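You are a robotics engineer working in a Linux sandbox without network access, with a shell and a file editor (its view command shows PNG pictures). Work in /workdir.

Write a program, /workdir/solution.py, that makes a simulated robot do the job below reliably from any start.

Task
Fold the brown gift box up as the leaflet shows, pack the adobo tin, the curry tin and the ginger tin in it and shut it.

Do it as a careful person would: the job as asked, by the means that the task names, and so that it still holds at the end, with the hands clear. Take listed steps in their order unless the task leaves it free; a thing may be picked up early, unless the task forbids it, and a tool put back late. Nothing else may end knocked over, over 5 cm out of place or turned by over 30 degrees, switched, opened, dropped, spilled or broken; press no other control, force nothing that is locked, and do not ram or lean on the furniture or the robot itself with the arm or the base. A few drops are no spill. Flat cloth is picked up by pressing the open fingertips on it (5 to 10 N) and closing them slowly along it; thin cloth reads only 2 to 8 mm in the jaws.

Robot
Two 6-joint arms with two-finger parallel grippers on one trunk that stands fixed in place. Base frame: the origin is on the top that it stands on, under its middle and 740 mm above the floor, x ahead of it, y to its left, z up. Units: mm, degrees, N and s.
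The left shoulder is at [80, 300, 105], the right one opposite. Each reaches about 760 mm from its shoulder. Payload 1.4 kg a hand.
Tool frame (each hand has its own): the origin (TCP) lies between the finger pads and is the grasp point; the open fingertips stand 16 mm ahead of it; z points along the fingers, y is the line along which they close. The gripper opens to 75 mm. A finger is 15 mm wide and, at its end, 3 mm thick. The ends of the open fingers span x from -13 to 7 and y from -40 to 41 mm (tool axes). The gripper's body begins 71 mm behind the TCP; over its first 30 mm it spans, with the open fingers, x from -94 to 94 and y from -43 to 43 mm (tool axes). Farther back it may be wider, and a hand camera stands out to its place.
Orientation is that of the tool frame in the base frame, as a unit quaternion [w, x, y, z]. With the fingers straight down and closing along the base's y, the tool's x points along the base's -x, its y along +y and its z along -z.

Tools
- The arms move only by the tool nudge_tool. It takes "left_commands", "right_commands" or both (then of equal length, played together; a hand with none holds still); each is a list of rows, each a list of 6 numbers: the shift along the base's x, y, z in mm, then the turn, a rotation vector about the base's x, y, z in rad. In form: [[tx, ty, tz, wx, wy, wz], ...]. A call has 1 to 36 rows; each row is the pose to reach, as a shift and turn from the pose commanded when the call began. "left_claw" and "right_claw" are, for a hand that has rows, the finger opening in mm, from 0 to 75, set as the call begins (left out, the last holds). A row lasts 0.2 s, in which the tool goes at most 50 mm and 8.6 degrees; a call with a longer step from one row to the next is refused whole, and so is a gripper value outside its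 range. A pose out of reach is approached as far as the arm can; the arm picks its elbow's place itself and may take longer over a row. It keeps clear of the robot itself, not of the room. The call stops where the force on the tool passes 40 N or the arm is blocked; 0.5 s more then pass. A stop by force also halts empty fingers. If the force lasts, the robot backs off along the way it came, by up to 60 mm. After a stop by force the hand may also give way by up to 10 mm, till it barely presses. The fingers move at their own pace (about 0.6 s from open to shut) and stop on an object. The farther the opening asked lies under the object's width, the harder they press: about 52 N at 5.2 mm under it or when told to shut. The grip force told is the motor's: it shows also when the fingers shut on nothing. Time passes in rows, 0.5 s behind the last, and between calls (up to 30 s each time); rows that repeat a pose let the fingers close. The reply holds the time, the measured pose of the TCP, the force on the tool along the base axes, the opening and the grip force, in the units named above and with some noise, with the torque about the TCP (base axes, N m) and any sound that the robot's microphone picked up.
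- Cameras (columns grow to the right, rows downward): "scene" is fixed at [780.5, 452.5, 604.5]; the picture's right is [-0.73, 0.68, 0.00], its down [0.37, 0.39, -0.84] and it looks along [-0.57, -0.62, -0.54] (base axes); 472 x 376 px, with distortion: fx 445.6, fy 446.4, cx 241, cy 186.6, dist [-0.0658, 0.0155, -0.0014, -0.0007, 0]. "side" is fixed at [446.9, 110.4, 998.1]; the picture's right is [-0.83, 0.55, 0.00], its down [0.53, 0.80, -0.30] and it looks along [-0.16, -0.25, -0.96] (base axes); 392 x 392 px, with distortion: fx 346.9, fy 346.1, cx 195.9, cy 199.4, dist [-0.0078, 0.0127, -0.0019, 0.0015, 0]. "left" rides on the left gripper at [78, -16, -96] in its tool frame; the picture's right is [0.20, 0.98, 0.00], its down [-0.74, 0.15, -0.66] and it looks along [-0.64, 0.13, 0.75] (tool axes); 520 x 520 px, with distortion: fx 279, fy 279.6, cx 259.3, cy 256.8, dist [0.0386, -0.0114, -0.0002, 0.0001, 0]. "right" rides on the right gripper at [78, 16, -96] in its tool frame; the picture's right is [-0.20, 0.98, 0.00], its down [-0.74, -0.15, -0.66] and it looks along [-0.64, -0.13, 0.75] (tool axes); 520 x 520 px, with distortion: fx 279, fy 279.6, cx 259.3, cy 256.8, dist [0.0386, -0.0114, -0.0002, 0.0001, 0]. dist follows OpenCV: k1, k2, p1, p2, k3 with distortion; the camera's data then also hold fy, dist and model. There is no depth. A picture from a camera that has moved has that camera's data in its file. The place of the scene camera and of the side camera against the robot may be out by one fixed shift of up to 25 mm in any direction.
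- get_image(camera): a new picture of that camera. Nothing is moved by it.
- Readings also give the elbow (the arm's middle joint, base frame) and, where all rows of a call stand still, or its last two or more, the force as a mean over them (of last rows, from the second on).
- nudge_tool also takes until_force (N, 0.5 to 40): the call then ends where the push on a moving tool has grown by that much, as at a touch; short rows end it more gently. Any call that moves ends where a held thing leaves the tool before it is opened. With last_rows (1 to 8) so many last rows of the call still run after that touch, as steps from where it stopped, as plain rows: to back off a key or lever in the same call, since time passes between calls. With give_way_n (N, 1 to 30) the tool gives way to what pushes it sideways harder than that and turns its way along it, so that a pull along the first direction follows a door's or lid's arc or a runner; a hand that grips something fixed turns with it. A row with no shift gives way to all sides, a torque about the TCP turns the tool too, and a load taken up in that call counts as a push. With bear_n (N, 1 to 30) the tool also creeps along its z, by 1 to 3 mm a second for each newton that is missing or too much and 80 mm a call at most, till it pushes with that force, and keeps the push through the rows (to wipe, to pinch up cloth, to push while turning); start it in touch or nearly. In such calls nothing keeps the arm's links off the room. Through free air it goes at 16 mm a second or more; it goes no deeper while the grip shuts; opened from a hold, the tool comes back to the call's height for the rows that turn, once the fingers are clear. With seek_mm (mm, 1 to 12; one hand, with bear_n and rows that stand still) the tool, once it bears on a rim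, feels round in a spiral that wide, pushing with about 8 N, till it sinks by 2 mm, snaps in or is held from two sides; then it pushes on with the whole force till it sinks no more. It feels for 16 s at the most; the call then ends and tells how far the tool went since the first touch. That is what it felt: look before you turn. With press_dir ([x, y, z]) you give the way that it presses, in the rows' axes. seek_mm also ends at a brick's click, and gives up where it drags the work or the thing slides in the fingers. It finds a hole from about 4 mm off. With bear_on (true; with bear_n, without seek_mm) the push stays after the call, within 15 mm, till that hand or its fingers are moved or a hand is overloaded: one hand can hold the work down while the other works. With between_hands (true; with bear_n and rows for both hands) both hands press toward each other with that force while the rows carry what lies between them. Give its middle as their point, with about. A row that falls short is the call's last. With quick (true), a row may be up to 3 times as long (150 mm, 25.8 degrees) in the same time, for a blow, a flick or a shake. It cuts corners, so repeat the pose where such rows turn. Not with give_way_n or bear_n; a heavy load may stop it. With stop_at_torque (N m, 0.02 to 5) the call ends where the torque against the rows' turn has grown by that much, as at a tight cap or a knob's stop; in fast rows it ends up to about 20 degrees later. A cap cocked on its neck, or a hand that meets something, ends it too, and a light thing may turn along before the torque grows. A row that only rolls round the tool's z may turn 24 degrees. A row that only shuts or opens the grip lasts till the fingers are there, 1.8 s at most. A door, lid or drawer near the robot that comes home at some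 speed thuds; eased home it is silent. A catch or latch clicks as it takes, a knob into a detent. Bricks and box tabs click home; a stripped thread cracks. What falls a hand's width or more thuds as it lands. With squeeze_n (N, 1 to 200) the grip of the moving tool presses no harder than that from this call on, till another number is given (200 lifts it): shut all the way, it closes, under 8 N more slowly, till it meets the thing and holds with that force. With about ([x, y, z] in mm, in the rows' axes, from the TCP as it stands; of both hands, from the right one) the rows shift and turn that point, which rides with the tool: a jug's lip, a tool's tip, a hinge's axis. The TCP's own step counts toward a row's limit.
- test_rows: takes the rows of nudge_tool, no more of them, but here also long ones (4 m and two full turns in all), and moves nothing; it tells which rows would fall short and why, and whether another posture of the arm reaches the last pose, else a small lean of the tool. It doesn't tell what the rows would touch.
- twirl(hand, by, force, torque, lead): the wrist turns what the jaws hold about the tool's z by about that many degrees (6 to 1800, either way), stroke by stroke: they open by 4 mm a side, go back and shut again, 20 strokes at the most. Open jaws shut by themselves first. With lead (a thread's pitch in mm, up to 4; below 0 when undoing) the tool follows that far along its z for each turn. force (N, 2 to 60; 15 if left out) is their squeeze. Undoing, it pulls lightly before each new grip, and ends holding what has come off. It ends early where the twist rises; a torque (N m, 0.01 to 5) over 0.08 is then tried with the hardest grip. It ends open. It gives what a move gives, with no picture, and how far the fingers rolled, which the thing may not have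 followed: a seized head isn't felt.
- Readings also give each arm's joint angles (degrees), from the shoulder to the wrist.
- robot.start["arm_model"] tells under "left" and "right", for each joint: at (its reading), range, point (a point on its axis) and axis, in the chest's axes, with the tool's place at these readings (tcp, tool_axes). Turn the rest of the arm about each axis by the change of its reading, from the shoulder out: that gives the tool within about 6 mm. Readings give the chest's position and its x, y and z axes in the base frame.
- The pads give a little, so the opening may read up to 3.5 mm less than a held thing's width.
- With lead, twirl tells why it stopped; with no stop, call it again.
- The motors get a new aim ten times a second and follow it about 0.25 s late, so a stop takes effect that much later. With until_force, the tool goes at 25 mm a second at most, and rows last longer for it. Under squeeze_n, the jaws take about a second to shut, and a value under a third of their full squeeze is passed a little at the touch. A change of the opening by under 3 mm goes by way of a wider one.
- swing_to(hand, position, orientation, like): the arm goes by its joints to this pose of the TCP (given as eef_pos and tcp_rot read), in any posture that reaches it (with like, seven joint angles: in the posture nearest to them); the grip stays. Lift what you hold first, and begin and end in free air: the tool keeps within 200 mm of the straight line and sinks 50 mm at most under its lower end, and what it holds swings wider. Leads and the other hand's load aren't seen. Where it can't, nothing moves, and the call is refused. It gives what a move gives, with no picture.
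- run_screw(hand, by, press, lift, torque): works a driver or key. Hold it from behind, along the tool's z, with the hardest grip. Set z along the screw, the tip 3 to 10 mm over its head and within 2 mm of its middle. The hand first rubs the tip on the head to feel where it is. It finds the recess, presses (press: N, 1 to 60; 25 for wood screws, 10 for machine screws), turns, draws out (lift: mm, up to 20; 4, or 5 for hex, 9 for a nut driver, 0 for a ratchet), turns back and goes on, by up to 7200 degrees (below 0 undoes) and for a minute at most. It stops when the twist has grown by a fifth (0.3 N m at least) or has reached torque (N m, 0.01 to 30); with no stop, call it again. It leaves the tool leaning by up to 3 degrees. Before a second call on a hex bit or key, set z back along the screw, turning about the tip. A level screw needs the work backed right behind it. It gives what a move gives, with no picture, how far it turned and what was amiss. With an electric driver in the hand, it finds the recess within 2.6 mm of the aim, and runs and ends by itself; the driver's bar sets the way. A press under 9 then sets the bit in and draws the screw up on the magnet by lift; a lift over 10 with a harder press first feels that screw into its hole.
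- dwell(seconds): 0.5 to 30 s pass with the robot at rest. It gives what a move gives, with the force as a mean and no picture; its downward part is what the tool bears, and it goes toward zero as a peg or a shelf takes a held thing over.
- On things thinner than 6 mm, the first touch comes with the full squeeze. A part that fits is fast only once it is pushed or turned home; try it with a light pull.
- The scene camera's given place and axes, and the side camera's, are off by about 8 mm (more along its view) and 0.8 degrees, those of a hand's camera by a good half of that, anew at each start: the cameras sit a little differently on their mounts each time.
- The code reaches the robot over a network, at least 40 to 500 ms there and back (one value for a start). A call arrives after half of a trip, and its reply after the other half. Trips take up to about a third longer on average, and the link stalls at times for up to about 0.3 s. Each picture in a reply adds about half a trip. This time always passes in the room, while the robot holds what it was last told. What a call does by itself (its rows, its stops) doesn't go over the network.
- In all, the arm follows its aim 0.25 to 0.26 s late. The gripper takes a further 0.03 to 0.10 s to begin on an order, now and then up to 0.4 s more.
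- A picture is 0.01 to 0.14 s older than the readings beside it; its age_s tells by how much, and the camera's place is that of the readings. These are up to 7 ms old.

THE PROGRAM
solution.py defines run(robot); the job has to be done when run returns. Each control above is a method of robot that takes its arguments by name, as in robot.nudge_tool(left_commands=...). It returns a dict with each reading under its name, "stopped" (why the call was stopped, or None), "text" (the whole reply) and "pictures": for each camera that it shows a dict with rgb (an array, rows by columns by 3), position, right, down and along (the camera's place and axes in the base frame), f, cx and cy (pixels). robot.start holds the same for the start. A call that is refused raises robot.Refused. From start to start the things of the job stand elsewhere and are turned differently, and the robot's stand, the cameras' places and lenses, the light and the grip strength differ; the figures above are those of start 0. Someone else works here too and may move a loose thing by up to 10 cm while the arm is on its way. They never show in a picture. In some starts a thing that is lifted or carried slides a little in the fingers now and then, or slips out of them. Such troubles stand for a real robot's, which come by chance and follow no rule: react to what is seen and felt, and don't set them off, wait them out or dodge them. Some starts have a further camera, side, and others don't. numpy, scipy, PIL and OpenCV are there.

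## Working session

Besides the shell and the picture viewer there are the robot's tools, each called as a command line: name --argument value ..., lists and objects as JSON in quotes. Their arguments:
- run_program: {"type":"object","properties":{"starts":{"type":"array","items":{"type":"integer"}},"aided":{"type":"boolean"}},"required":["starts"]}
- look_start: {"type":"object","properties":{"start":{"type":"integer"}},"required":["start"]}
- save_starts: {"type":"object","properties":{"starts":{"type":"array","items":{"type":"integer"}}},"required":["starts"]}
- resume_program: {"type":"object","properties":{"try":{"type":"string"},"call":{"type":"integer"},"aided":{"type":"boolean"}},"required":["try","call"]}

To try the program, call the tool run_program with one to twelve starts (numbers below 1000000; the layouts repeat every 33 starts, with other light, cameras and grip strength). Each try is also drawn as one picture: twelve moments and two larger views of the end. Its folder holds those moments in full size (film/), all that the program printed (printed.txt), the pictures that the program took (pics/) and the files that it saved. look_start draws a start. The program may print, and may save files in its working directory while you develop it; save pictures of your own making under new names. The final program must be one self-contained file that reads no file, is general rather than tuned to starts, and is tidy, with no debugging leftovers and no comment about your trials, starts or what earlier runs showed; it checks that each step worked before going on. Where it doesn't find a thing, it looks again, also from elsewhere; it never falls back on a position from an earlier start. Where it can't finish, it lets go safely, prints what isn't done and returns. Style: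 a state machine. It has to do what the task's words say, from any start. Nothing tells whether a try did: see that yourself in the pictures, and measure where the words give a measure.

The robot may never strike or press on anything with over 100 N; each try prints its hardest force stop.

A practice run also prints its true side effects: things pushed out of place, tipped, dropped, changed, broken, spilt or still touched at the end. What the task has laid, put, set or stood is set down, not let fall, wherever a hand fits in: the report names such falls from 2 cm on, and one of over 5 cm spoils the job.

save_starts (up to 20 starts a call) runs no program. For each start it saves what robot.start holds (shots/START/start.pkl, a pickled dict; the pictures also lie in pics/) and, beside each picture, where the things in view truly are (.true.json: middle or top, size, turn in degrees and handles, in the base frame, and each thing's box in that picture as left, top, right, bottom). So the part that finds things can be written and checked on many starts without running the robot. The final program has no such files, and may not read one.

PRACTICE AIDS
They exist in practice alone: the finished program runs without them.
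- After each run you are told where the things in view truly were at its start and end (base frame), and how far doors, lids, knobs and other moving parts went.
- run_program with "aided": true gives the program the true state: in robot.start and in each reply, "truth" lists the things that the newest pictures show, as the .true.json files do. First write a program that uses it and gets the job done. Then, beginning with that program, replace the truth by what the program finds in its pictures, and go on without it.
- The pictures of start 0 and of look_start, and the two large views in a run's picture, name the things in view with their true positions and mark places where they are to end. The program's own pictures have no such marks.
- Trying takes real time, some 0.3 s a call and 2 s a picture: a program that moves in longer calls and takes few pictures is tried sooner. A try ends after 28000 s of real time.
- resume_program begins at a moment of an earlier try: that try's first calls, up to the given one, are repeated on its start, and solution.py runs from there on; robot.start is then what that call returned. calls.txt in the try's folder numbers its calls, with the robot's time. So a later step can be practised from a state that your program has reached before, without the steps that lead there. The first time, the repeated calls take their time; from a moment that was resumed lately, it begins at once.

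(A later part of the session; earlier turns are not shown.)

```bash
cd /workdir; cat src/d_world.py
```

```text
# ------------------------------------------------------------------------------------------------------------- seeing

def ramp(values, low, high):
    return np.clip((values - low) / (high - low), 0, 1)


def balanced(rgb):
    """The picture, smoothed and with its colour cast taken out: a good part of any picture shows grey things."""
    image = cv2.GaussianBlur(np.asarray(rgb, np.float32), (0, 0), 0.7)
    logs = np.log(image[::3, ::3].reshape(-1, 3) + 8)
    logs = logs[(logs[:, 1] > np.log(45)) & (logs.max(1) < np.log(245))]
    if len(logs) < 100:
        return image
    greys = logs[np.argsort(logs[:, 0] - logs[:, 2])[len(logs) // 12:len(logs) // 3]]
    cast = np.median(greys - greys.mean(1, keepdims=True), axis=0)
    return image * np.exp(-np.clip(cast, -0.15, 0.15)).astype(np.float32)


def warmth(colours):
    """How surely colours are those of card or wood, and not of the grey table or the robot."""
    red, green, blue = np.moveaxis(colours + 8, -1, 0)
    return ramp(np.log(red / blue), 0.12, 0.26) * ramp(np.log(green / blue), 0.03, 0.11) * ramp(red, 35, 60)


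def cardness(colours):
    """How surely colours are those of lit card, which is yellower than the floor."""
    red, green, blue = np.moveaxis(colours + 8, -1, 0)
    return warmth(colours) * ramp(0.9 * np.log(green / blue) - np.log(red / green), -0.05, 0.03)


class View:
    """A picture, its lens and its camera's pose as given and as estimated, with the robot's shape at that time."""

    def __init__(self, camera, picture, joints, robot):
        self.camera, self.joints, self.robot = camera, joints, robot
        self.image = balanced(picture["rgb"])
        axes = np.column_stack([picture["right"], picture["down"], picture["along"]])
        self.given = self.eye = Aim(np.array(picture["position"], float), Rotation.from_matrix(axes).as_matrix())
        self.matrix = np.array([[picture["f"], 0, picture["cx"]], [0, picture.get("fy", picture["f"]), picture["cy"]], [0, 0, 1.0]])
        self.dist = np.array(picture.get("dist", np.zeros(5)), float)

    def imagined(self, arm, joints, robot):
        """The view that this hand's camera would have at other joint readings."""
        other, now, then = copy.copy(self), arm.read(self.joints), arm.read(joints)
        other.joints, other.robot = joints, robot
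        other.given = self.given.turned(then.axes @ now.axes.T, now.place).shifted(then.place - now.place)
        return other

    def depths(self, points):
        return (points - self.eye.place) @ self.eye.axes[:, 2]

    def project(self, points):
        local = (points - self.eye.place) @ self.eye.axes
        x, y = np.moveaxis(local[..., :2] / np.maximum(local[..., 2:], 1), -1, 0)
        square = np.minimum(x * x + y * y, 2)
        k1, k2, p1, p2, k3 = self.dist
        gain = 1 + square * (k1 + square * (k2 + square * k3))
        bent = np.stack([x * gain + 2 * p1 * x * y + p2 * (square + 2 * x * x), y * gain + 2 * p2 * x * y + p1 * (square + 2 * y * y)], -1)
        return bent * np.diag(self.matrix)[:2] + self.matrix[:2, 2]

    def on_plane(self, pixels, height):
        flat = cv2.undistortPoints(np.reshape(pixels, (-1, 1, 2)).astype(float), self.matrix, self.dist)[:, 0]
        rays = np.c_[flat, np.ones(len(flat))] @ self.eye.axes.T
        return self.eye.place + rays * ((height - self.eye.place[2]) / np.minimum(rays[:, 2:], -1e-3))

    def frames(self, points, border=4):
        pixels = self.project(points)
        return (self.depths(points) > 30) & (pixels > border).all(-1) & (pixels < np.array(self.image.shape[1::-1]) - border).all(-1)

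    def shows(self, points):
        """Whether points are in the picture and not behind the robot."""
        rays = np.reshape(points - self.eye.place, (-1, 3))
        toward = self.robot.centres - self.eye.place
        along = unit(rays) @ toward.T
        covered = (along > 0) & (along < norm(rays)[:, None] + self.robot.radii) & (norm(toward) ** 2 - along ** 2 < self.robot.radii ** 2)
        return self.frames(points) & ~covered.any(1).reshape(points.shape[:-1])

    def uncovered(self):
        """An image that is 1 where the robot does not hide the table."""
        height, width = self.image.shape[:2]
        grid = np.mgrid[4:height:8, 4:width:8][::-1].transpose(1, 2, 0)
        return cv2.resize(self.shows(self.on_plane(grid, 0)).reshape(grid.shape[:2]).astype(np.float32), (width, height))

    def sample(self, pixels, image=None):
        """The picture's values at these pixels, given in rows."""
        grid = np.reshape(pixels, (-1, pixels.shape[-2], 2)).astype(np.float32)
        values = cv2.remap(self.image if image is None else image, grid, None, cv2.INTER_LINEAR, borderMode=cv2.BORDER_REPLICATE)
        return values.reshape(pixels.shape[:-1] + values.shape[2:])


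class Outline:
    """The points of the box's rims that should show as edges in a view."""

    def __init__(self, view, box, panels=None):
        eye = view.eye.place
        chosen = np.flatnonzero(np.isin(RIM_PANEL, RIM_PANEL if panels is None else panels))
        upper = box.local(eye)[RIM_PANEL[chosen], 0, 2] > 0
        points = box.points(RIM_PANEL[chosen], np.c_[RIM[chosen], CARD * upper])
        shown = view.shows(points)
        chosen, points = chosen[shown], points[shown]
        turns = box.turns[RIM_PANEL[chosen]]
        outward = np.einsum("nij,nj->ni", turns[..., :2], RIM_NORMAL[chosen])
        along = np.cross(turns[..., 2], outward)
        aside = np.cross(along, unit(points - eye))
        aside *= np.sign((aside * outward).sum(1))[:, None]
        millimetres = view.depths(points) / view.matrix[0, 0]
        stride = unit(aside) * (2.5 + 1.5 * millimetres)[:, None]
        inside, beyond = (box.hits(eye, points + sign * stride).min(0) for sign in (-1, 1))
        near = 5 + (norm(stride) + 2) / np.maximum(abs((unit(points - eye) * turns[..., 2]).sum(1)), 0.1)
        keep = (abs(inside) < near) & (beyond > near) & (norm(aside) > 0.3)
        self.points, self.millimetres, self.free = points[keep], millimetres[keep], np.isinf(beyond[keep])
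        self.panels, self.edges = RIM_PANEL[chosen][keep], RIM_EDGE[chosen][keep]
        self.pixels = view.project(self.points)
        self.normals = unit(view.project(self.points + along[keep]) - self.pixels)[:, ::-1] * [1, -1]
        self.normals *= np.sign(((view.project(self.points + stride[keep]) - self.pixels) * self.normals).sum(1))[:, None]
        self.slopes = ((view.project(self.points[:, None] + np.eye(3)) - self.pixels[:, None]) * self.normals[:, None]).sum(-1)
        self.noise = np.hypot(0.45, 0.6 / self.millimetres)
        self.shares = np.where(self.free, 1, 0.4) * np.minimum(1, 3 / np.bincount(self.edges)[self.edges])

    def candidates(self, view, reach, count=4):
        """The offsets in pixels and the weights of the likeliest card edges on each point's normal."""
        steps = np.arange(-reach - 3, reach + 4)
        tangents = self.normals[:, None, ::-1] * [1, -1]
        grid = self.pixels[:, None] + self.normals[:, None] * steps[:, None]
        before, middle, after = (view.sample(grid + shift * tangents) for shift in (-1.5, 0, 1.5))
        colours = (before + middle + after) / 3
        across = norm(colours[:, 2:] - colours[:, :-2]) / 2
        contrast = (across - norm(after - before)[:, 1:-1] / 3) / (norm(colours[:, 1:-1]) + 40)
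        left, centre, right = across[:, 1:-3], across[:, 2:-2], across[:, 3:-1]
        warm = warmth(colours)
        weights = ((centre > left) & (centre >= right)) * ramp(contrast[:, 2:-2], 0.012, 0.07) * warm[:, :-6]
        weights *= np.where(self.free[:, None], 1 - 0.6 * warm[:, 6:], 0.6)
        offsets = steps[3:-3] + (left - right) / np.minimum(2 * (left + right - 2 * centre), -1e-6)
        best = np.argsort(-weights, axis=1)[:, :count]
        return np.take_along_axis(np.clip(offsets, -reach, reach), best, 1), np.take_along_axis(weights, best, 1)

    def likelihoods(self, view):
        """How well each point lies on an edge, from 0 to 1."""
        offsets, weights = self.candidates(view, 6)
        return (ramp(weights, 0, 0.3) * np.exp(-(offsets / (1 + 2 * self.noise[:, None])) ** 2)).max(1)

    def evidence(self, view):
        """Counts the points that lie on an edge against those that don't."""
        return (self.likelihoods(view) - 0.35) @ (np.where(self.free, 1, 0.6) / np.maximum(self.millimetres, 1)) if len(self.points) else 0


def best_alignment(effects, offsets, weights, outline, starts, blurs):
    """Finds the standard normal variables whose effects bring most points onto edges, from several starts."""
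    variables = starts
    for blur in blurs:
        noise = np.hypot(outline.noise, blur)
        misses = offsets - (variables @ effects.T)[..., None]
        fits = weights * np.exp(-0.5 * (misses / (1.5 * noise[:, None])) ** 2)
        total = fits.sum(-1) + 0.03
        trust = fits.sum(-1) / total * outline.shares / noise ** 2
        targets = (fits * offsets).sum(-1) / (total - 0.03 + 1e-9)
        scores = np.log(total) @ np.sqrt(outline.shares) - 0.5 * (variables ** 2).sum(1)
        weighted = np.swapaxes(effects * trust[..., None], 1, 2)
        variables = np.linalg.solve(weighted @ effects + np.eye(effects.shape[1]), weighted @ targets[..., None])[..., 0]
    best = scores.argmax()
    return variables[best], trust[best]


class World:
    """One Gaussian estimate of the arms' errors, the cameras' errors, the box's pose and its crease angles."""
    ARM_USUAL = [0, 0, 0, 0, 0, 0, 6, 0, -1.5, 0, -0.8, 0, 0, 0, 0.5, 0.27, 0.4, 0.4]
    ARM_SPREAD = [1.4, 1.4, 1.4, 2, 2, 2, 3.5, 3.5, 2, 0.3, 0.3, 0.7, 0.7, 1, 0.12, 0.12, 0.12, 0.12]
    PARTS = {"left arm": ARM_SPREAD, "right arm": ARM_SPREAD,
             "left": [5] * 3 + [0.4] * 3, "right": [5] * 3 + [0.4] * 3,
             "scene": [16] * 3 + [0.9] * 3, "side": [16] * 3 + [0.9] * 3,
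             "shake": [0.6] * 3 + [0.12] * 3,
             "pose": [0, 0, 0, 0.1, 0.02, 0.02], "creases": [0.2] * len(NAMES)}

    def __init__(self, arms):
        self.arms = arms
        spread = np.concatenate(list(self.PARTS.values()))
        ends = np.cumsum([len(part) for part in self.PARTS.values()])
        self.at = {name: np.arange(end - len(part), end) for (name, part), end in zip(self.PARTS.items(), ends)}
        self.covariance = np.diag(spread ** 2)
        self.set_mean(np.r_[self.ARM_USUAL, self.ARM_USUAL, np.zeros(len(spread) - 2 * Arm.ERRORS)])
        self.random = np.random.default_rng(0)

    def set_mean(self, mean):
        self.mean = mean
        for hand in HANDS:
            self.arms[hand].error = mean[self.at[hand + " arm"]]

    def reset(self, indices, values, spreads):
        self.mean[indices] = values
        self.covariance[indices] = self.covariance[:, indices] = 0
        self.covariance[indices, indices] = np.square(spreads)

    @property
    def pose(self):
        return self.mean[self.at["pose"][:3]]

    def box(self):
        return Box(self.mean[self.at["pose"]], self.mean[self.at["creases"]])

    def angle(self, name):
        return self.mean[self.creases(name)[0]]

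    def creases(self, *names):
        return self.at["creases"][[NAMES.index(name) for name in names]]

    def expect_pose(self, pose, spread, rocking=0.3):
        """The box is now near this pose, to so many millimetres; it may stand off level by so many degrees."""
        self.reset(self.at["pose"], [*pose, 0, 0, 0], [spread, spread, 0.4 * spread, 1.2 * rocking, rocking, rocking])

    def expect_angles(self, angles, spread):
        self.reset(self.creases(*angles), list(angles.values()), [spread] * len(angles))

    def eye(self, view, mean):
        """The camera's true pose for these values."""
        error, eye = mean[self.at[view.camera]], view.given
        if view.camera not in HANDS:
            return Aim(eye.place + error[:3], turn(error[3:]) @ eye.axes)
        arm, error = self.arms[view.camera], error + mean[self.at["shake"]]
        read, true = arm.read(view.joints), arm.true(view.joints, mean[self.at[view.camera + " arm"]])
        return Aim(true.place + true.axes @ ((eye.place - read.place) @ read.axes + error[:3]),
                   true.axes @ turn(error[3:]) @ read.axes.T @ eye.axes)

    def orient(self, view):
        view.eye = self.eye(view, self.mean)
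        return view

    def eye_motions(self, view):
        """The shift and the turn in radians of the camera for a unit change of each value."""
        motions, eye = np.zeros((6, len(self.mean))), self.eye(view, self.mean)
        parts = [view.camera] + ([view.camera + " arm", "shake"] if view.camera in HANDS else [])
        for index in np.concatenate([self.at[part] for part in parts]):
            moved = self.eye(view, self.mean + 0.1 * (np.arange(len(self.mean)) == index))
            motions[:, index] = np.r_[moved.place - eye.place, np.radians(turn_between(eye.axes, moved.axes))] / 0.1
        return motions

    def effects(self, view, outline, eye_motions):
        """How far each point of an outline moves along its normal for a unit change of each value."""
        effects = -np.c_[outline.slopes, np.cross(outline.points - view.eye.place, outline.slopes)] @ eye_motions
        own = np.r_[self.at["pose"], self.at["creases"]]
        effects[:, own] = np.einsum("nvi,ni->nv", self.box().motions(outline.panels, outline.points), outline.slopes)
        return effects

    def root(self):
        values, vectors = np.linalg.eigh(self.covariance)
        return vectors * np.sqrt(np.maximum(values, 0))

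    def correct(self, view, least=0.45):
        """Fits the box's outline to a picture and keeps the result if it is good; gives the share of points that fit."""
        self.reset(self.at["shake"], 0, self.PARTS["shake"])
        prior, root, eye_motions = self.mean.copy(), self.root(), self.eye_motions(view)
        variables = np.zeros(len(prior))
        for starts, widest in ((48, 70), (6, 12), (1, 5)):
            outline = Outline(self.orient(view), self.box())
            if outline.free.sum() < 8:
                self.set_mean(prior)
                return None
            effects = self.effects(view, outline, eye_motions) @ root
            basis = np.linalg.svd(effects, full_matrices=False)[2][:24].T
            reach = int(min(widest, 4 + 2.5 * np.percentile(norm(effects), 90)))
            offsets, weights = outline.candidates(view, reach)
            guesses = variables @ basis + self.random.normal(size=(starts, basis.shape[1])) * np.linspace(0, reach > 12 or 0.3, starts)[:, None]
            found, trust = best_alignment(effects @ basis, offsets + (effects @ variables)[:, None], weights, outline, guesses,
                                          np.r_[np.geomspace(reach / 4, 0.3, 8), 0, 0])
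            variables = basis @ found
            self.set_mean(prior + root @ variables)
        outline = Outline(self.orient(view), self.box())
        fit = outline.likelihoods(view)[outline.free].mean() if outline.free.any() else 0
        if fit < least:
            self.set_mean(prior)
        else:
            self.covariance = root @ np.linalg.solve(effects.T @ (effects * trust[:, None]) + np.eye(len(prior)), root.T)
        return fit

    def measure(self, effects, misses, noise):
        gain = np.linalg.solve(effects @ self.covariance @ effects.T + noise ** 2 * np.eye(len(misses)), effects @ self.covariance).T
        self.set_mean(self.mean + gain @ misses)
        self.covariance = self.covariance - gain @ effects @ self.covariance

    def search(self, views, centre, spread):
        """The pose within a spread of a centre at which the box best covers what looks like card in the views."""
        box, home, probes = self.box(), Frame(self.pose), []
        inner, outer = box.rim(-8)[::3], box.rim(14)[::3]
        for view in map(self.orient, views):
            beside = outer[np.isinf(box.hits(view.eye.place, outer, 6).min(0))]
            points = home.inside(np.vstack([inner, beside]))
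            signs = np.r_[np.full(len(inner), 1 / len(inner)), np.full(len(beside), -1 / len(beside))]
            probes.append((view, points, signs, (cardness(view.image) - 0.5) * view.uncovered()))
        poses = centre + self.random.uniform(-1, 1, (5000, 3)) * spread
        for scatter in (14, 9, 5, 3, 0):
            frames, scores = Frame(poses), 0
            for view, points, signs, image in probes:
                moved = frames.points(points)
                scores = scores + (view.sample(view.project(moved), image) * view.frames(moved)) @ signs
            best = poses[np.argsort(-scores)[:25]]
            poses = np.vstack([best, np.repeat(best, 20, 0) + self.random.normal(size=(500, 3)) * [1, 1, 0.35] * scatter])
        return best[0]

    def scan(self, views, name, angles):
        """The evidence in these views for each of these angles of a crease."""
        moved, creases = np.flatnonzero(MOVED_BY[:, NAMES.index(name)]), self.mean[self.at["creases"]]
        boxes = [Box(self.mean[self.at["pose"]], np.where(np.array(NAMES) == name, angle, creases)) for angle in angles]
        return np.sum([[Outline(view, box, moved).evidence(view) for box in boxes] for view in map(self.orient, views)], axis=0)

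    def read_creases(self, views, expected):
        """Sets creases to the angles that the views show, else to the expected ones; gives those that they don't show."""
        unseen = []
        for name in sorted(expected, key=NAMES.index):
            angles = np.arange(-55 if "ear" in name or "wing" in name else -5, 116, 2.5)
            evidence = self.scan(views, name, angles)
            scores = evidence - np.minimum(((angles - expected[name]) / 10) ** 2, 4)
            best = scores.argmax()
            if evidence[best] > 3 and scores[best] > scores[abs(angles - angles[best]) > 12].max() + 2:
                self.expect_angles({name: angles[best]}, 2.5)
            else:
                self.expect_angles({name: expected[name]}, 8)
                unseen.append(name)
        return unseen

    def track(self, views, spread, rocking):
        """Finds the box in these views: near its last pose, or farther off if that fits them clearly better."""
        mean, covariance, last, outcomes = self.mean, self.covariance, self.pose, []
        for pose, width, handicap in ((last, spread, 0), (self.search(views, last, (130, 130, 35)), 12, 8)):
            if outcomes and norm((pose - self.pose) * [1, 1, 2]) < 14:
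                break
            self.set_mean(mean.copy())
            self.covariance = covariance.copy()
            self.expect_pose(pose, width, rocking)
            for view in views:
                self.correct(view)
            evidence = sum(Outline(self.orient(view), self.box()).evidence(view) for view in views)
            outcomes.append((evidence - handicap, self.mean, self.covariance))
        _, mean, self.covariance = max(outcomes, key=lambda outcome: outcome[0])
        self.set_mean(mean)

    def sight_fingertips(self, views):
        """Finds the open fingertips in a hand's pictures, which tells how its camera sits; gives whether they were found."""
        view = self.orient(views[-1])
        lit = np.max([(seen.image[..., 0] - seen.image[..., 2]) for seen in views], axis=0)
        tips = np.array([[6, -39, 16], [6, 39, 16]])
        found = []
        for column, row in view.project(self.on_tool(view, tips)).astype(int):
            patch = lit[max(row - 45, 0):row + 60, max(column - 50, 0):column + 50]
            ground = np.median(patch[:12])
            _, blobs = cv2.connectedComponents((patch < 0.55 * ground).astype(np.uint8))
            finger = blobs == np.bincount(blobs[-1], blobs[-1] > 0).argmax()
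            top = finger.any(1).argmax()
            if ground < 30 or top < 4:
                return False
            found.append([np.nonzero(finger[top:top + 2])[1].mean() + max(column - 50, 0), top - 0.5 + max(row - 45, 0)])
        self.reset(self.at["shake"], 0, self.PARTS["shake"])
        points, mount = self.on_tool(self.orient(view), tips), self.at[view.camera]
        slopes = np.swapaxes(view.project(points[:, None] + np.eye(3)) - view.project(points)[:, None], 1, 2).reshape(4, 3)
        effects = np.zeros((4, len(self.mean)))
        effects[:, mount] = -np.c_[slopes, np.cross(np.repeat(points, 2, 0) - view.eye.place, slopes)] @ self.eye_motions(view)[:, mount]
        self.measure(effects, (found - view.project(points)).ravel(), 1.0)
        return True

    def gain(self, view, parts):
        """How much a picture from this view would tell about these values."""
        outline = Outline(self.orient(view), self.box())
        if outline.free.sum() < 25:
            return 0
        effects = self.effects(view, outline, self.eye_motions(view)) * (np.sqrt(outline.shares) / outline.noise)[:, None]
        root = self.root()
        after = root @ np.linalg.solve(root.T @ effects.T @ effects @ root + np.eye(len(root)), root.T)
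        before, after = (np.linalg.slogdet(c[np.ix_(parts, parts)] + 0.01 * np.eye(len(parts)))[1] for c in (self.covariance, after))
        return before - after

    def on_tool(self, view, points):
        tool = self.arms[view.camera].true(view.joints)
        return tool.place + points @ tool.axes.T


TINS = {"adobo tin": (135, 35), "curry tin": (17, 12), "ginger tin": (268, 32)}
TIN_RADIUS, TIN_HEIGHT, BOARD_HEIGHT = 25.5, 18, 8
TIN_GAPS = (42, 56)


def ground_grid(centre, reach, grain, height):
    steps = np.arange(-reach, reach + 1, grain)
    return np.stack(np.broadcast_arrays(centre[0] + steps[:, None], centre[1] + steps, height), -1).astype(float)


def tin_likeness(colours, name):
    """How surely colours have the hue of this tin."""
    hue, saturation, value = np.moveaxis(cv2.cvtColor(colours, cv2.COLOR_RGB2HSV), -1, 0)
    wanted, tolerance = TINS[name]
    least = 0.55 if wanted < 60 else 0.2
    return ramp(-abs(wrapped(hue - wanted)), -tolerance, -0.7 * tolerance) * ramp(saturation, least - 0.1, least + 0.05) * ramp(value, 25, 45)


def find_tin(views, name, centre, reach, grain, floor=BOARD_HEIGHT, edge=None):
    """The middle of the tin that stands on a floor of this height within reach of a centre, or None."""
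    grid = ground_grid(centre, reach + 45, grain, floor + 0.6 * TIN_HEIGHT)
    away = norm(ground_grid((0, 0), 45 // grain * grain, grain, 0))
    disc, ring = ((part / part.sum()).astype(np.float32) for part in (away < TIN_RADIUS - 3, abs(away - 40) < 4))
    allowed = (norm(grid[..., :2] - centre[:2]) < reach) & (edge.overhang(grid) < -10 if edge else True)
    best, place = 0.22, None
    for view in views:
        shown = view.shows(grid).astype(np.float32)
        colours = view.sample(view.project(grid))
        alike = (tin_likeness(colours, name) * shown).astype(np.float32)
        around = np.maximum(alike, (warmth(colours) * shown).astype(np.float32) * (floor > CARD))
        scores = (cv2.filter2D(alike, -1, disc) - cv2.filter2D(around, -1, ring)) * allowed
        peak = np.unravel_index(scores.argmax(), scores.shape)
        if scores[peak] > best:
            blob = grid[(alike > 0.4) & (norm(grid - grid[peak]) < 38)][:, :2].astype(np.float32)
            hull = cv2.moments(cv2.convexHull(blob))
            best, place = scores[peak], np.array([hull["m10"] / hull["m00"], hull["m01"] / hull["m00"], floor + TIN_HEIGHT / 2])
    return place


class TableEdge(NamedTuple):
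    """The table's front edge: the direction off the table, and how far out in that direction it lies."""
    outward: np.ndarray
    distance: float

    @property
    def heading(self):
        return math.degrees(math.atan2(self.outward[1], self.outward[0]))

    def overhang(self, points):
        return points @ self.outward - self.distance

    @staticmethod
    def find(views, box):
        """The longest straight border near the box that has grey table inside and wooden floor outside, or None."""
        grid, points, slopes = ground_grid(box.centre, 480, 3, 0), [], []
        for view in views:
            clear = view.shows(grid) & (norm(grid - view.eye.place) < 2.6 * view.eye.place[2])
            clear[clear] = np.isinf(box.hits(view.eye.place, grid[clear], 12).min(0))
            warm = warmth(view.sample(view.project(grid))).astype(np.float32)
            slope = np.stack([cv2.Sobel(warm, -1, 0, 1), cv2.Sobel(warm, -1, 1, 0), 0 * warm], -1)
            border = (norm(slope) > 2) & (cv2.erode(clear.astype(np.uint8), np.ones((5, 5))) > 0)
            border &= ((view.eye.place - grid) * unit(slope)).sum(-1) < 0.2 * view.eye.place[2]
            points.append(grid[border])
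            slopes.append(unit(slope[border]))
        points, slopes = np.vstack(points), np.vstack(slopes)
        most, best = 0, None
        for outward in turn_about(2, np.arange(-55, 56.0))[..., 0]:
            facing = points[slopes @ outward > 0.9]
            for distance in np.unique(np.round(facing @ outward / 4)) * 4:
                on = facing[abs(facing @ outward - distance) < 5]
                length = len(np.unique(np.round(on @ np.cross(UP, outward) / 10))) * 10
                score = length * np.exp(-abs(distance - box.centre @ outward) / 300)
                if score > most and length >= 150 and distance > box.centre @ outward:
                    most, best = score, (on, outward)
        if best is None:
            return None
        on, rough = best
        outward = np.cross(np.linalg.svd(on - on.mean(0), full_matrices=False)[2][0], UP)
        outward *= np.sign(outward @ rough)
        return TableEdge(outward, on.mean(0) @ outward)
```

```bash
cd /workdir; cat src/e_body.py src/f_aims.py
```

```text
# ------------------------------------------------------------------------------------------------------------- moving

class Body:
    """Sends joint paths as rows, with allowance for the joints' softness and friction.

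    A path has one line for each step: six joint readings, then the force and the moment that the fingertips are to exert.
    """
    STIFFNESS = np.array([80, 80, 80, 10, 10, 10.0])
    FRICTION = np.array([0.35, 0.2, 0.41, 0.62, 0.78, 0.68])
    LOAD_FRICTION = np.array([0, 1.0, 0.57, 0.31, 0, 0])
    DROOP = np.array([0, 0.12, -0.2, -0.15, -0.47, 0])

    def __init__(self, robot):
        self.robot, self.reply, self.clicks = robot, robot.start, 0
        self.arms = {hand: Arm(robot.start["arm_model"][hand], np.array(robot.start["chest position"])) for hand in HANDS}
        self.sent, self.goal, self.lead = {}, {}, {}
        self.take_over()

    def take_over(self, commands=None):
        """Goes on from these joint commands, or from where the arms stand, as the robot does after a stop."""
        for hand in HANDS:
            joints = commands[hand] if commands else self.joints(hand)
            self.sent[hand], self.goal[hand], self.lead[hand] = joints, np.r_[joints, np.zeros(6)], np.zeros(6)

    def joints(self, hand):
        return np.array(self.reply[hand + "_joint angles"], float)[Arm.JOINTS]

    def gap(self, hand):
        return self.reply[hand + "_finger_gap"]

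    def pose(self, hand):
        return self.arms[hand].true(self.joints(hand))

    def aim(self, hand):
        goal = self.goal[hand]
        return self.arms[hand].true(goal[:6]).pushing(goal[6:9], goal[9:])

    def balls(self, hand, joints=None, gap=None):
        return arm_balls(self.arms[hand], hand, self.joints(hand) if joints is None else joints, self.gap(hand) if gap is None else gap)

    def shape(self, camera, joints=None):
        """What of the robot may stand in a camera's sight."""
        return TRUNK.joined(*(self.balls(hand, joints).part(GRIPPER) if hand == camera else self.balls(hand) for hand in HANDS))

    def picture(self, camera):
        picture = self.robot.get_image(camera=camera)["pictures"][camera]
        return View(camera, picture, self.joints(camera) if camera in HANDS else None, self.shape(camera))

    def wait(self, seconds):
        for start in range(0, seconds, 30):
            self.reply = self.robot.dwell(seconds=min(30, seconds - start))

    def strained(self, hand, joints, force, moment):
        """The joint command at which the arm, standing at these readings, exerts this force and moment."""
        arm = self.arms[hand]
        pose = arm.true(joints[..., None, :] + np.vstack([np.zeros(6), 0.01 * np.eye(6)]))
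        shifts = (pose.tip[..., 1:, :] - pose.tip[..., :1, :]) / 1000
        turns = pose.axes[..., 1:, :, :] @ np.swapaxes(pose.axes[..., :1, :, :], -1, -2)
        work = (shifts * force[..., None, :] + turns[..., [2, 0, 1], [1, 2, 0]] * moment[..., None, :]).sum(-1)
        return joints + np.degrees(work / math.radians(0.01) / self.STIFFNESS) + self.DROOP * arm.loads(joints)

    def friction(self, hand, joints):
        return self.FRICTION + self.LOAD_FRICTION * abs(self.arms[hand].loads(joints))

    def play(self, paths, claws=None, hold=2, **options):
        commands = {}
        for hand, path in paths.items():
            steps, lead, rows = np.array([self.goal[hand], *path]), self.lead[hand], []
            strained, limits = self.strained(hand, steps[:, :6], steps[:, 6:9], steps[:, 9:]), self.arms[hand].limits
            for last, command, band in zip(strained, strained[1:], self.friction(hand, steps[1:, :6])):
                lead = np.clip(lead + 3 * (command - last), np.minimum(-band, lead), np.maximum(band, lead))
                rows.append(np.clip(command + lead, limits[:, 0] + 0.5, limits[:, 1] - 0.5))
            commands[hand], self.lead[hand], self.goal[hand] = rows + rows[-1:] * hold, lead, path[-1]
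        self.send(commands, claws, **options)

    def send(self, commands, claws=None, **options):
        count = max(map(len, commands.values()))
        commands = {hand: np.array([self.sent[hand], *rows, *[rows[-1]] * (count - len(rows))]) for hand, rows in commands.items()}
        parts = np.max([self.parts(hand, rows, 46, 8) for hand, rows in commands.items()], axis=0)
        commands = {hand: subdivided(rows, parts) for hand, rows in commands.items()}
        options.update({hand + "_claw": claw for hand, claw in (claws or {}).items() if claw is not None})
        for first in range(0, parts.sum(), 36):
            before = dict(self.sent)
            for hand, rows in commands.items():
                start, poses = self.arms[hand].read(self.sent[hand]), self.arms[hand].read(rows[first:first + 36])
                options[hand + "_commands"] = np.c_[poses.place - start.place, np.radians(turn_between(start.axes, poses.axes))].tolist()
                self.sent[hand] = rows[first:first + 36][-1]
            try:
                self.reply = self.robot.nudge_tool(**options)
            except self.robot.Refused as refusal:
                self.take_over(before)
                raise Stopped(str(refusal)) from refusal
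            options = {name: value for name, value in options.items() if not name.endswith("_claw")}
            self.clicks += self.reply["text"].count("click")
            if self.reply["stopped"] or "short by" in self.reply["text"]:
                self.take_over()
                raise Stopped(self.reply["stopped"] or "an arm fell short of its aim")

    def parts(self, hand, joints, mm, degrees):
        """Into how many rows each step between joint readings has to be cut."""
        poses = self.arms[hand].read(joints)
        shifts, turns = norm(np.diff(poses.place, axis=0)), norm(turn_between(poses.axes[:-1], poses.axes[1:]))
        return np.ceil(np.maximum(np.maximum(shifts / mm, turns / degrees), 1)).astype(int)

    def line(self, hand, aims, mm=25, degrees=5):
        """The path that takes the tool through these aims in straight lines."""
        path, last = [], self.aim(hand)
        for aim in aims:
            count = math.ceil(max(1, norm(aim.place - last.place) / mm, norm(turn_between(last.axes, aim.axes)) / degrees,
                                  norm(aim.force - last.force) / 3))
            for step in (last.toward(aim, (i + 1) / count) for i in range(count)):
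                path.append(np.r_[self.arms[hand].reach(step), step.force, step.moment])
            last = aim
        return path

    def move(self, hand, *aims, mm=25, degrees=5, claw=None, hold=2, **options):
        self.play({hand: self.line(hand, aims, mm, degrees)}, {hand: claw}, hold, **options)

    def follow(self, hand, corners, claw=None):
        """Goes through free air along straight lines in joint space."""
        path = []
        for start, end in zip([self.goal[hand][:6], *corners], corners):
            fine = np.linspace(start, end, 9)
            count = max(self.parts(hand, fine, 40 / 8, 7 / 8))
            path += [*np.linspace(start, end, count + 1)[1:], end]
        self.play({hand: np.c_[path, np.zeros((len(path), 6))]}, {hand: claw}, 1)

    def grip(self, hand, claw, **options):
        self.play({hand: [self.goal[hand]] * 4}, {hand: claw}, **options)

    def relax(self, hand):
        """Lets the command come back to where the arm stands, so that it doesn't spring when it is freed."""
        joints = self.joints(hand)
        self.goal[hand], self.lead[hand] = np.r_[joints, np.zeros(6)], np.zeros(6)
        self.send({hand: np.linspace(self.sent[hand], joints, 4)[1:]})


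def subdivided(rows, parts):
    return np.vstack([np.linspace(start, end, count + 1)[1:] for start, end, count in zip(rows, rows[1:], parts)])


class Planner:
    """Finds ways through free air for one arm, among the box, the tins and the rest of the robot."""
    LEVERS = np.array([6, 6, 5, 3.5, 3, 1.6])

    def __init__(self, body, hand, box, things, bounds, gap, load=None):
        self.body, self.hand, self.box, self.things, self.bounds, self.gap, self.load = body, hand, box, things, bounds, gap, load
        self.arm, self.other = body.arms[hand], body.balls(OTHER[hand])

    def fixed_clearance(self, whole):
        """The room in millimetres between the arm and what stays where it is, beyond what the robot keeps free by itself."""
        moving, (low, high) = whole.part(MOVING), self.bounds
        walls = np.minimum(moving.centres[..., :2] - low, high - moving.centres[..., :2]).min(-1) - moving.radii
        return np.min([walls.min(-1), moving.gap_to(self.things), moving.gap_to(TRUNK) - 15,
                       whole.part(HAND).gap_to(whole.part(STAND)) - 5], axis=0)

    def clearance(self, joints):
        whole = self.body.balls(self.hand, joints, self.gap)
        moving = whole.part(MOVING)
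        rooms = [self.fixed_clearance(whole), (moving.centres[..., 2] - moving.radii).min(-1), self.box.gap_to(moving),
                 moving.gap_to(self.other) - 25]
        if self.load:
            load = Balls(self.arm.true(joints).tip[..., None, :], np.array([self.load]))
            rooms += [self.box.gap_to(load), load.gap_to(self.things)]
        return np.min(rooms, axis=0)

    def way(self, end, margin, random):
        """Corners in joint space that lead from where the arm is aimed to these joint readings."""
        ends = np.array([self.body.goal[self.hand][:6], end])
        rooms = self.clearance(ends)

        def clear(joints):
            needed = np.minimum(margin, (rooms - 2 + 0.12 * norm((joints[:, None] - ends) * self.LEVERS)).min(1))
            return self.clearance(joints) >= needed

        def passable(start, stop):
            return clear(np.linspace(start, stop, 3 + int(norm((stop - start) * self.LEVERS) / 18))).all()

        if passable(*ends):
            return [end]
        for scatter in (12, 25, 45):
            nodes = self.vias(ends, scatter, random)
            nodes = np.vstack([ends, nodes[clear(nodes)][:110]])
            lengths, tried = norm((nodes[:, None] - nodes) * self.LEVERS) + 60, set()
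            while len(tried) < 220:
                distances, before = dijkstra(lengths, indices=0, return_predecessors=True)
                if np.isinf(distances[1]):
                    break
                route = [1]
                while route[0]:
                    route.insert(0, before[route[0]])
                for pair in sorted(set(zip(route, route[1:])) - tried):
                    tried.add(pair)
                    if not passable(*nodes[list(pair)]):
                        lengths[pair] = lengths[pair[::-1]] = np.inf
                        break
                else:
                    return list(nodes[route[1:]])
        raise Trouble(f"there is no free way for the {self.hand} arm")

    def vias(self, ends, scatter, random):
        """Joint readings to pass through: the ends backed off and lifted, and random ones round the way between them."""
        poses = [self.arm.true(joints) for joints in ends]
        near = [self.arm.solve(pose.backed(back).shifted(UP * lift)) for pose in poses
                for back, lift in ((40, 0), (80, 0), (0, 45), (0, 90), (50, 50), (90, 70))]
        near = np.vstack([*(joints for joints, room in near if room > 3), ends])
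        first, second = near[random.integers(len(near), size=(2, 500))]
        between = first + (second - first) * random.uniform(size=(500, 1)) + random.normal(size=(500, 6)) * scatter * [0.7, 0.7, 0.7, 1, 1, 1]
        return np.vstack([near[:-2], np.clip(between, self.arm.limits[:, 0] + 6, self.arm.limits[:, 1] - 6)])


# ----------------------------------------------------------------------------------------------------------- gestures
# All aims are given in the box's frame (f, u, z), for a hand that works from the box's +u side.

class Stroke(NamedTuple):
    """A move through aims, with the finger opening that is set as it begins and the seconds to wait at its end."""
    aims: list
    claw: float = None
    mm: float = 25
    hold: int = 2
    wait: int = 0


def shutting(aim, mm=6):
    return Stroke([aim], claw=0, mm=mm, hold=4)


def aims_of(*gestures):
    return [aim for gesture in gestures for stroke in gesture for aim in stroke.aims]


def rising(degrees):
    """The direction that rises by this angle from +f, and beyond 90 degrees sinks toward -f."""
    return np.array([cosd(degrees), 0, sind(degrees)])


def poke(f, u, z, inward, backward=0, roll=0, force=(0, 0, 0), held=TIP):
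    """Fingers from above, leaning inward and backward; their jaws close along u at roll 0 and along f at roll 90."""
    fingers = unit([-np.tan(np.radians(backward)), -np.tan(np.radians(inward)), -1])
    return Aim.of(np.array([f, u, z], float), fingers, np.cross([sind(roll), -cosd(roll), 0], fingers), force, held=held)


def ear_aim(ear, skew, wall=0, depth=38, height=30, offset=(0, 0, 0), force=(0, 0, 0), moment=(0, 0, 0)):
    """A grip on the front ear from its free end, with the ear and the front wall at these angles."""
    out = ALONG * cosd(ear) + rising(wall + 90) * sind(ear)
    point = np.array([64, 100, 2]) + rising(wall) * height + out * depth + offset
    return Aim.of(point, rising(wall) * sind(skew) - out * cosd(skew), -rising(wall), force, moment, TCP)


DRAG_SPOTS = [Aim.of(np.array([f, u, 4.0]), -UP, camera) for u in (0, -60, 60) for f in (-15, -45) for camera in (ALONG, -ALONG)]
EAR_SPOT = np.array([50, 130, 0])
TAKE_EAR = [Stroke([ear_aim(45, 30, offset=(0, 45, 40))], claw=60),
            Stroke([ear_aim(45, 30, offset=(0, 45, -10)), ear_aim(45, 30, offset=(0, 0, -10))], mm=12),
            shutting(ear_aim(45, 30), 25)]
LIFT_EAR = [Stroke([ear_aim(70, 30, offset=(0, 0, 6)), ear_aim(90, 30, offset=(0, 0, 6))], mm=15)]
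BEND_FRONT = [Stroke([ear_aim(85, -5, wall, 34, 26, force=(0, 0, -3), moment=(0, -0.5, 0)) for wall in (14, 30, 46, 62)], mm=15, hold=4)]


def take_raised_ear(angle):
    aim = ear_aim(angle, -5, 0, 34, 26)
    return [Stroke([aim.backed(50)], claw=40), Stroke([aim], mm=15), shutting(ear_aim(80, -5, 0, 34, 26))]


def wall_aim(u, skew, camera, force=(0, 0, 0)):
    """A grip on the upright front wall from above."""
    return Aim.of(np.array([64, u, 36.0]), ALONG * sind(skew) - UP * cosd(skew), camera * ALONG, force)


HOLD_FRONT = wall_aim(60, -28, -1)


def take_wall(angle, u, skew, camera):
    """Straddles the front wall at its present angle and scoops it upright while the jaws shut."""
    aim = wall_aim(u, skew, camera)
    out = AHEAD * max(0, 64 * cosd(angle) - 25)
    return [Stroke([aim.shifted(out).backed(60)], claw=75),
            Stroke([aim.shifted(out + UP * 64 * (sind(angle) - 1))], mm=12),
            shutting(aim.pushing((0, 0, -3)))]


def lid_aim(wall, lid=0, u=80, dip=0, skew=20, above=0, force=(0, 0, 0), moment=(0, 0, 0), held=TIP):
    """A grip on the lid from its side, over the wing, with the back wall and the lid at these angles."""
    along, normal = rising(180 - wall - lid), rising(90 - wall - lid)
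    point = np.array([-64, u, 2]) + 65 * rising(180 - wall) + 78 * along + above * normal
    return Aim.of(point, -(ALONG * cosd(skew) + along * sind(skew)) * cosd(dip) - normal * sind(dip), -along, force, moment, held)


def lower_finger(wall, lid, u, dip, skew, above):
    return lid_aim(wall, lid, u, dip, skew, above, held=TIP - 37.5 * ALONG)


WING_SPOT = np.array([-207, 180, 0])
TAKE_FLAT_LID = [Stroke([lower_finger(0, 0, 185, 35, 0, 50)], claw=75),
                 Stroke([lower_finger(0, 0, 180, 35, 0, -16), lower_finger(0, 0, 122, 35, 0, -16)], mm=15),
                 Stroke([lower_finger(25, 10, 118, 15, 10, -5), lower_finger(25, 10, 115, 5, 20, -5), lower_finger(25, 10, 80, 0, 20, -8)], mm=15),
                 shutting(lid_aim(25, 5), 8)]


def take_raised_lid(wall, lid):
    return [Stroke([lid_aim(wall, lid).backed(110)], claw=60), Stroke([lid_aim(wall, lid)]), shutting(lid_aim(wall, lid))]


def raise_lid(start):
    return [Stroke([*(lid_aim(wall) for wall in (45, 70) if wall > start), lid_aim(95, force=(0, 0, -3))], mm=20)]


PIN_DOWN = [Stroke([poke(40, 215, 45, 12, 30)], claw=0), Stroke([poke(30, 210, 12, 12, 25), poke(30, 210, 3, 12, 25, force=(0, 0, -12))], mm=12)]


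def crease_back(grip, start):
    """Swings a grip on the lid round the back wall's crease, which stands at this angle, as far over as it goes."""
    def at(wall, push=0, moment=0.0):
        return grip.turned(turn(ALONG * (wall - start)), np.array([-64, 0, 2])).pushing(-push * UP, moment * ALONG)
    over = [at(wall, push, 0.3) for wall, push in ((110, 4), (130, 4), (145, 4), (155, 4), (158, 9), (160, 17))]
    return [Stroke(over, mm=15, wait=90), Stroke([at(120, 2), at(95)], mm=20)]


def behind_ear(end, angle, radius):
    """The point (f, u) just outside the front (end 1) or back (end -1) ear of an upright wall."""
    return np.array([end * (64 - radius * sind(angle) + 4 * cosd(angle)), 100 + radius * cosd(angle) + 4 * sind(angle)])


def sweep_ears(inward, backward, start=0):
    """Pushes the back ear, which may be bent back to this angle, and the front ear round with the shut fingertips."""
    back = [poke(*behind_ear(-1, angle, radius) - (6, 0), 35, 57, max(lean, backward), -lean / 1.6, (cosd(angle), -1.3 * sind(angle), 0))
            for angle, radius, lean in ((0, 38, 0), (30, 42, 5), (60, 44, 15), (85, 44, 26), (115, 42, 38))]
    behind = min(-105, behind_ear(-1, start, 62)[0] - 16)
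    front = [poke(*behind_ear(1, angle, 42), 28, inward, 0, 90, (-cosd(angle), -sind(angle), 0)) for angle in (0, 30, 60, 100)]
    return [Stroke([poke(behind - 5, 195, 70, 57, backward)], claw=0),
            Stroke([poke(behind - 7, 170, 40, 57, backward), poke(behind, 136, 35, 57, backward)]),
            Stroke(back, mm=12, hold=12),
            Stroke([poke(-10, 160, 50, 50, 10), poke(30, 165, 95, inward, 0, 90), poke(95, 142, 90, inward, 0, 90)]),
            Stroke([poke(95, 138, 28, inward, 0, 90), *front], mm=15, hold=10),
            Stroke([poke(10, 155, 28, inward, 0, 90)])]


CREASE_EARS = [Stroke([poke(-4, 155, 25, 38, 0, 90)], claw=66),
               Stroke([poke(-4, u, 25, 38, 0, 90, (0, -push, 0)) for u, push in ((125, 0), (100, 3.5), (75, 3))], mm=12),
               Stroke([poke(-6, 55, 25, 35, 0, 90, (0, -1.5, 0))], claw=75, mm=8, hold=4, wait=25),
               Stroke([poke(0, 100, 25, 38, 0, 90), poke(0, 160, 35, 38, 0, 90)], claw=30)]
NUDGE_BACK = [Stroke([poke(-110, 170, 50, 60)], claw=0),
              Stroke([poke(-110, 90, 48, 60), poke(-75, 90, 48, 60), poke(-68, 90, 48, 60, force=(3, 0, 0))], mm=12),
              Stroke([poke(-95, 90, 48, 60), poke(-100, 170, 50, 60)], mm=12)]


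def lift_side(backward):
    """Gets the shut fingertips under the side wall's free end, and raises the wall on them."""
    return [Stroke([poke(0, 265, 50, 45, backward)], claw=0),
            Stroke([poke(0, 265, 12, 48, backward), poke(0, 215, 12, 50, backward)], mm=15),
            Stroke([poke(0, 205, 45, 50, backward)], mm=10),
            Stroke([poke(0, u, z, inward, 20, force=(0, -push, lift)) for u, z, inward, push, lift in
                    ((175, 75, 48, 0.7, 0.7), (145, 85, 42, 1.2, 0.5), (115, 95, 35, 1.7, 0))], mm=12)]


def over_top(angle, inward, gap, push=2.5):
    """The inner one of the open fingers pushes the inner wall round the wall's top."""
    return poke(0, 100 - 45 * sind(angle), 67 + 45 * cosd(angle), inward, 28, force=(0, -push * cosd(angle), -push * sind(angle)),
                held=TIP + gap / 2 * ALONG)


ROLL_SIDE = [Stroke([over_top(-8, 35, 60, 1.5)], claw=60, mm=10),
             Stroke([over_top(30, 28, 60), over_top(60, 18, 60), over_top(90, 10, 60)], mm=10),
             Stroke([over_top(120, 6, 50)], claw=50, mm=10, hold=0),
             Stroke([poke(0, 90, 30, 6, 28, force=(0, 0, -1))], claw=34, mm=10)]
RESUME_ROLL = [Stroke([poke(0, 125, 115, 35, 28, held=TIP + 30 * ALONG)], claw=60),
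               Stroke([poke(0, u, 80, lean, 28, held=TIP + 30 * ALONG) for u, lean in ((110, 35), (60, 28))] + [over_top(90, 10, 60)], mm=10),
               *ROLL_SIDE[2:]]
PINCH_SIDE = [Stroke([poke(0, 100, 36, 0, 28)], claw=24, mm=10), Stroke([poke(0, 100, 36, 0, 28)], claw=0, hold=6)]
SINK_SIDE = [Stroke([poke(0, 100, 26, 0, 28, force=(0, 0, -13))], mm=4, hold=3)]
PRESS_SIDE = [Stroke([poke(15, 100, 90, 15, 25)]), Stroke([poke(5, 82, 80, 45, 20)], claw=0),
              Stroke([poke(0, 82, 55, 45, 20), poke(0, 82, 50, 45, 20, force=(0, 0, -13))], mm=6, hold=3),
              Stroke([poke(0, 82, 55, 45, 20), poke(10, 120, 120, 40, 20)])]
SIDE_GRIP = poke(17, 100, 25, 0, 25)
TAKE_SIDE = [Stroke([poke(45, 104, 95, 12, 25)], claw=45), Stroke([SIDE_GRIP]), shutting(SIDE_GRIP)]

TIN_GRIP = np.array([0, 0, 8.0])
TIN_SPOTS = np.array([(3, -59), (3, -7), (3, 45)], float)


def put_tin(f, u):
    """The way in from beside the box, down onto its base and along that to a spot."""
    lean = np.interp(u, (-59, 45), (25, 12))

    def at(z, more=0, ahead=0, short=8, push=0):
        return poke(f + ahead, u + short + max(0, z - 30) * (32 - u) / 160, z, lean + more, 0, 90, (0, 0, -push), TIN_GRIP)
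    gate = poke(45, 170 + 0.47 * (32 - u), 105, lean + 15, 0, 90, held=TIN_GRIP)
    return [gate, at(100, 12, 15 - f), at(55, 3), at(25), at(17), at(15, short=0), at(14, short=0, push=2)]


def on_lid(lid, along, u, hinge=-66):
    """A point of the lid, which leans forward from upright by this angle."""
    return np.array([hinge, u, 67]) + along * rising(90 - lid)


def wing_aim(wing, lid, slant, along=80, depth=30, push=0):
    """A grip on the lid's wing from its free corner."""
    up, out = rising(90 - lid), ALONG * cosd(wing) + rising(-lid) * sind(wing)
    point = on_lid(lid, along, 92, np.interp(lid, (-5, 15), (-69, -66))) + out * depth
    return Aim.of(point, -out * cosd(slant) - up * sind(slant), out * sind(slant) - up * cosd(slant), (0, 0, -push))


def take_wing(lid, slant, wing=0):
    def before(along, depth, ahead):
        aim = wing_aim(max(wing, 25), lid, slant)
        return aim.shifted(wing_aim(wing, lid, slant, along, depth).tip + ahead * ramp(wing, 25, 0) * AHEAD - aim.tip)
    return [Stroke([before(95, 90, 12)], claw=70 if wing < 25 else 45), Stroke([before(80, 30, 8)], mm=15),
            shutting(wing_aim(max(wing, 22), lid, slant), 25)]


def lid_tip(lid, along=108, above=0, push=0):
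    """The shut fingertips on the lid's outside."""
    f, u, z = on_lid(lid, along, 35) + (2.5 + above) * rising(180 - lid)
    return poke(f, u, z, 40, 22, 90, (0, 0, -push))


CATCH_LID = [Stroke([poke(-10, 135, 145, 5, 50), poke(-15, 110, 180, 30, 25, 45)], claw=0),
             Stroke([lid_tip(44, 135, 25), lid_tip(45, 135, push=1.5)], mm=12)]
LOWER_LID = [Stroke([lid_tip(52, 121, push=3), lid_tip(60, 110, push=3)], mm=6)]
REACH_LID = [Stroke([lid_tip(68, above=25)], claw=0), Stroke([lid_tip(72)])]
PRESS_LID = [Stroke([lid_tip(80, push=2), lid_tip(90, push=3), lid_tip(91, push=8)], mm=8),
             Stroke([lid_tip(88), lid_tip(70, above=15), lid_tip(66, above=30)])]
STEADY = [Stroke([poke(-35, 125, 120, 25, 15)], claw=0), Stroke([poke(-35, 110, 76, 25, 15)]),
          Stroke([poke(-35, 96, 73, 25, 15), *(poke(-35, 97, 68, 25, 15, force=(0, 0, -push)) for push in (2, 11))], mm=6)]


def flap_aim(flap, lid, pull=0.0, moment=0.0):
    """A grip on the tuck flap from its side."""
    out = rising(90 - lid - flap)
    return Aim.of(on_lid(lid, 125.3, 76) + 38 * out, out * sind(13) - ALONG * cosd(13), out, pull * rising(180 - lid), (0, moment, 0))


def take_flap(lid, flap=0):
    aim = flap_aim(max(flap, 19), lid)
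    around = aim.shifted(flap_aim(flap, lid).tip - aim.tip)
    return [Stroke([around.shifted((0, 55, 8))], claw=40), Stroke([around.shifted((0, 0, 5))]),
            shutting(aim.shifted(flap_aim(max(flap, 19), lid - 3).tip - aim.tip))]


def tuck_flap(start=0):
    """Lifts the lid by its flap, bends the flap down, lowers it in behind the front wall and draws the fingers out."""
    return [Stroke([flap_aim(max(start, 28), 58, 1.4, 0.12), flap_aim(max(start, 50), 48, 2, 0.13)]),
            Stroke([flap_aim(flap, 48, 2, 0.03 + 0.002 * flap) for flap in np.linspace(max(start, 50), 108, 7)], hold=6),
            Stroke([flap_aim(108, 54, 1, 0.24), flap_aim(108, 60, 1, 0.24)], mm=8),
            Stroke([flap_aim(flap, lid, 0.3, 0.24) for flap, lid in ((107, 64), (106, 67), (104, 70))], mm=8),
            Stroke([flap_aim(95, 70, 0, 0.05)], mm=6),
            Stroke([flap_aim(95, 70)], claw=11),
            Stroke([flap_aim(95, 69).backed(25), flap_aim(95, 67).backed(60)], mm=8)]
```

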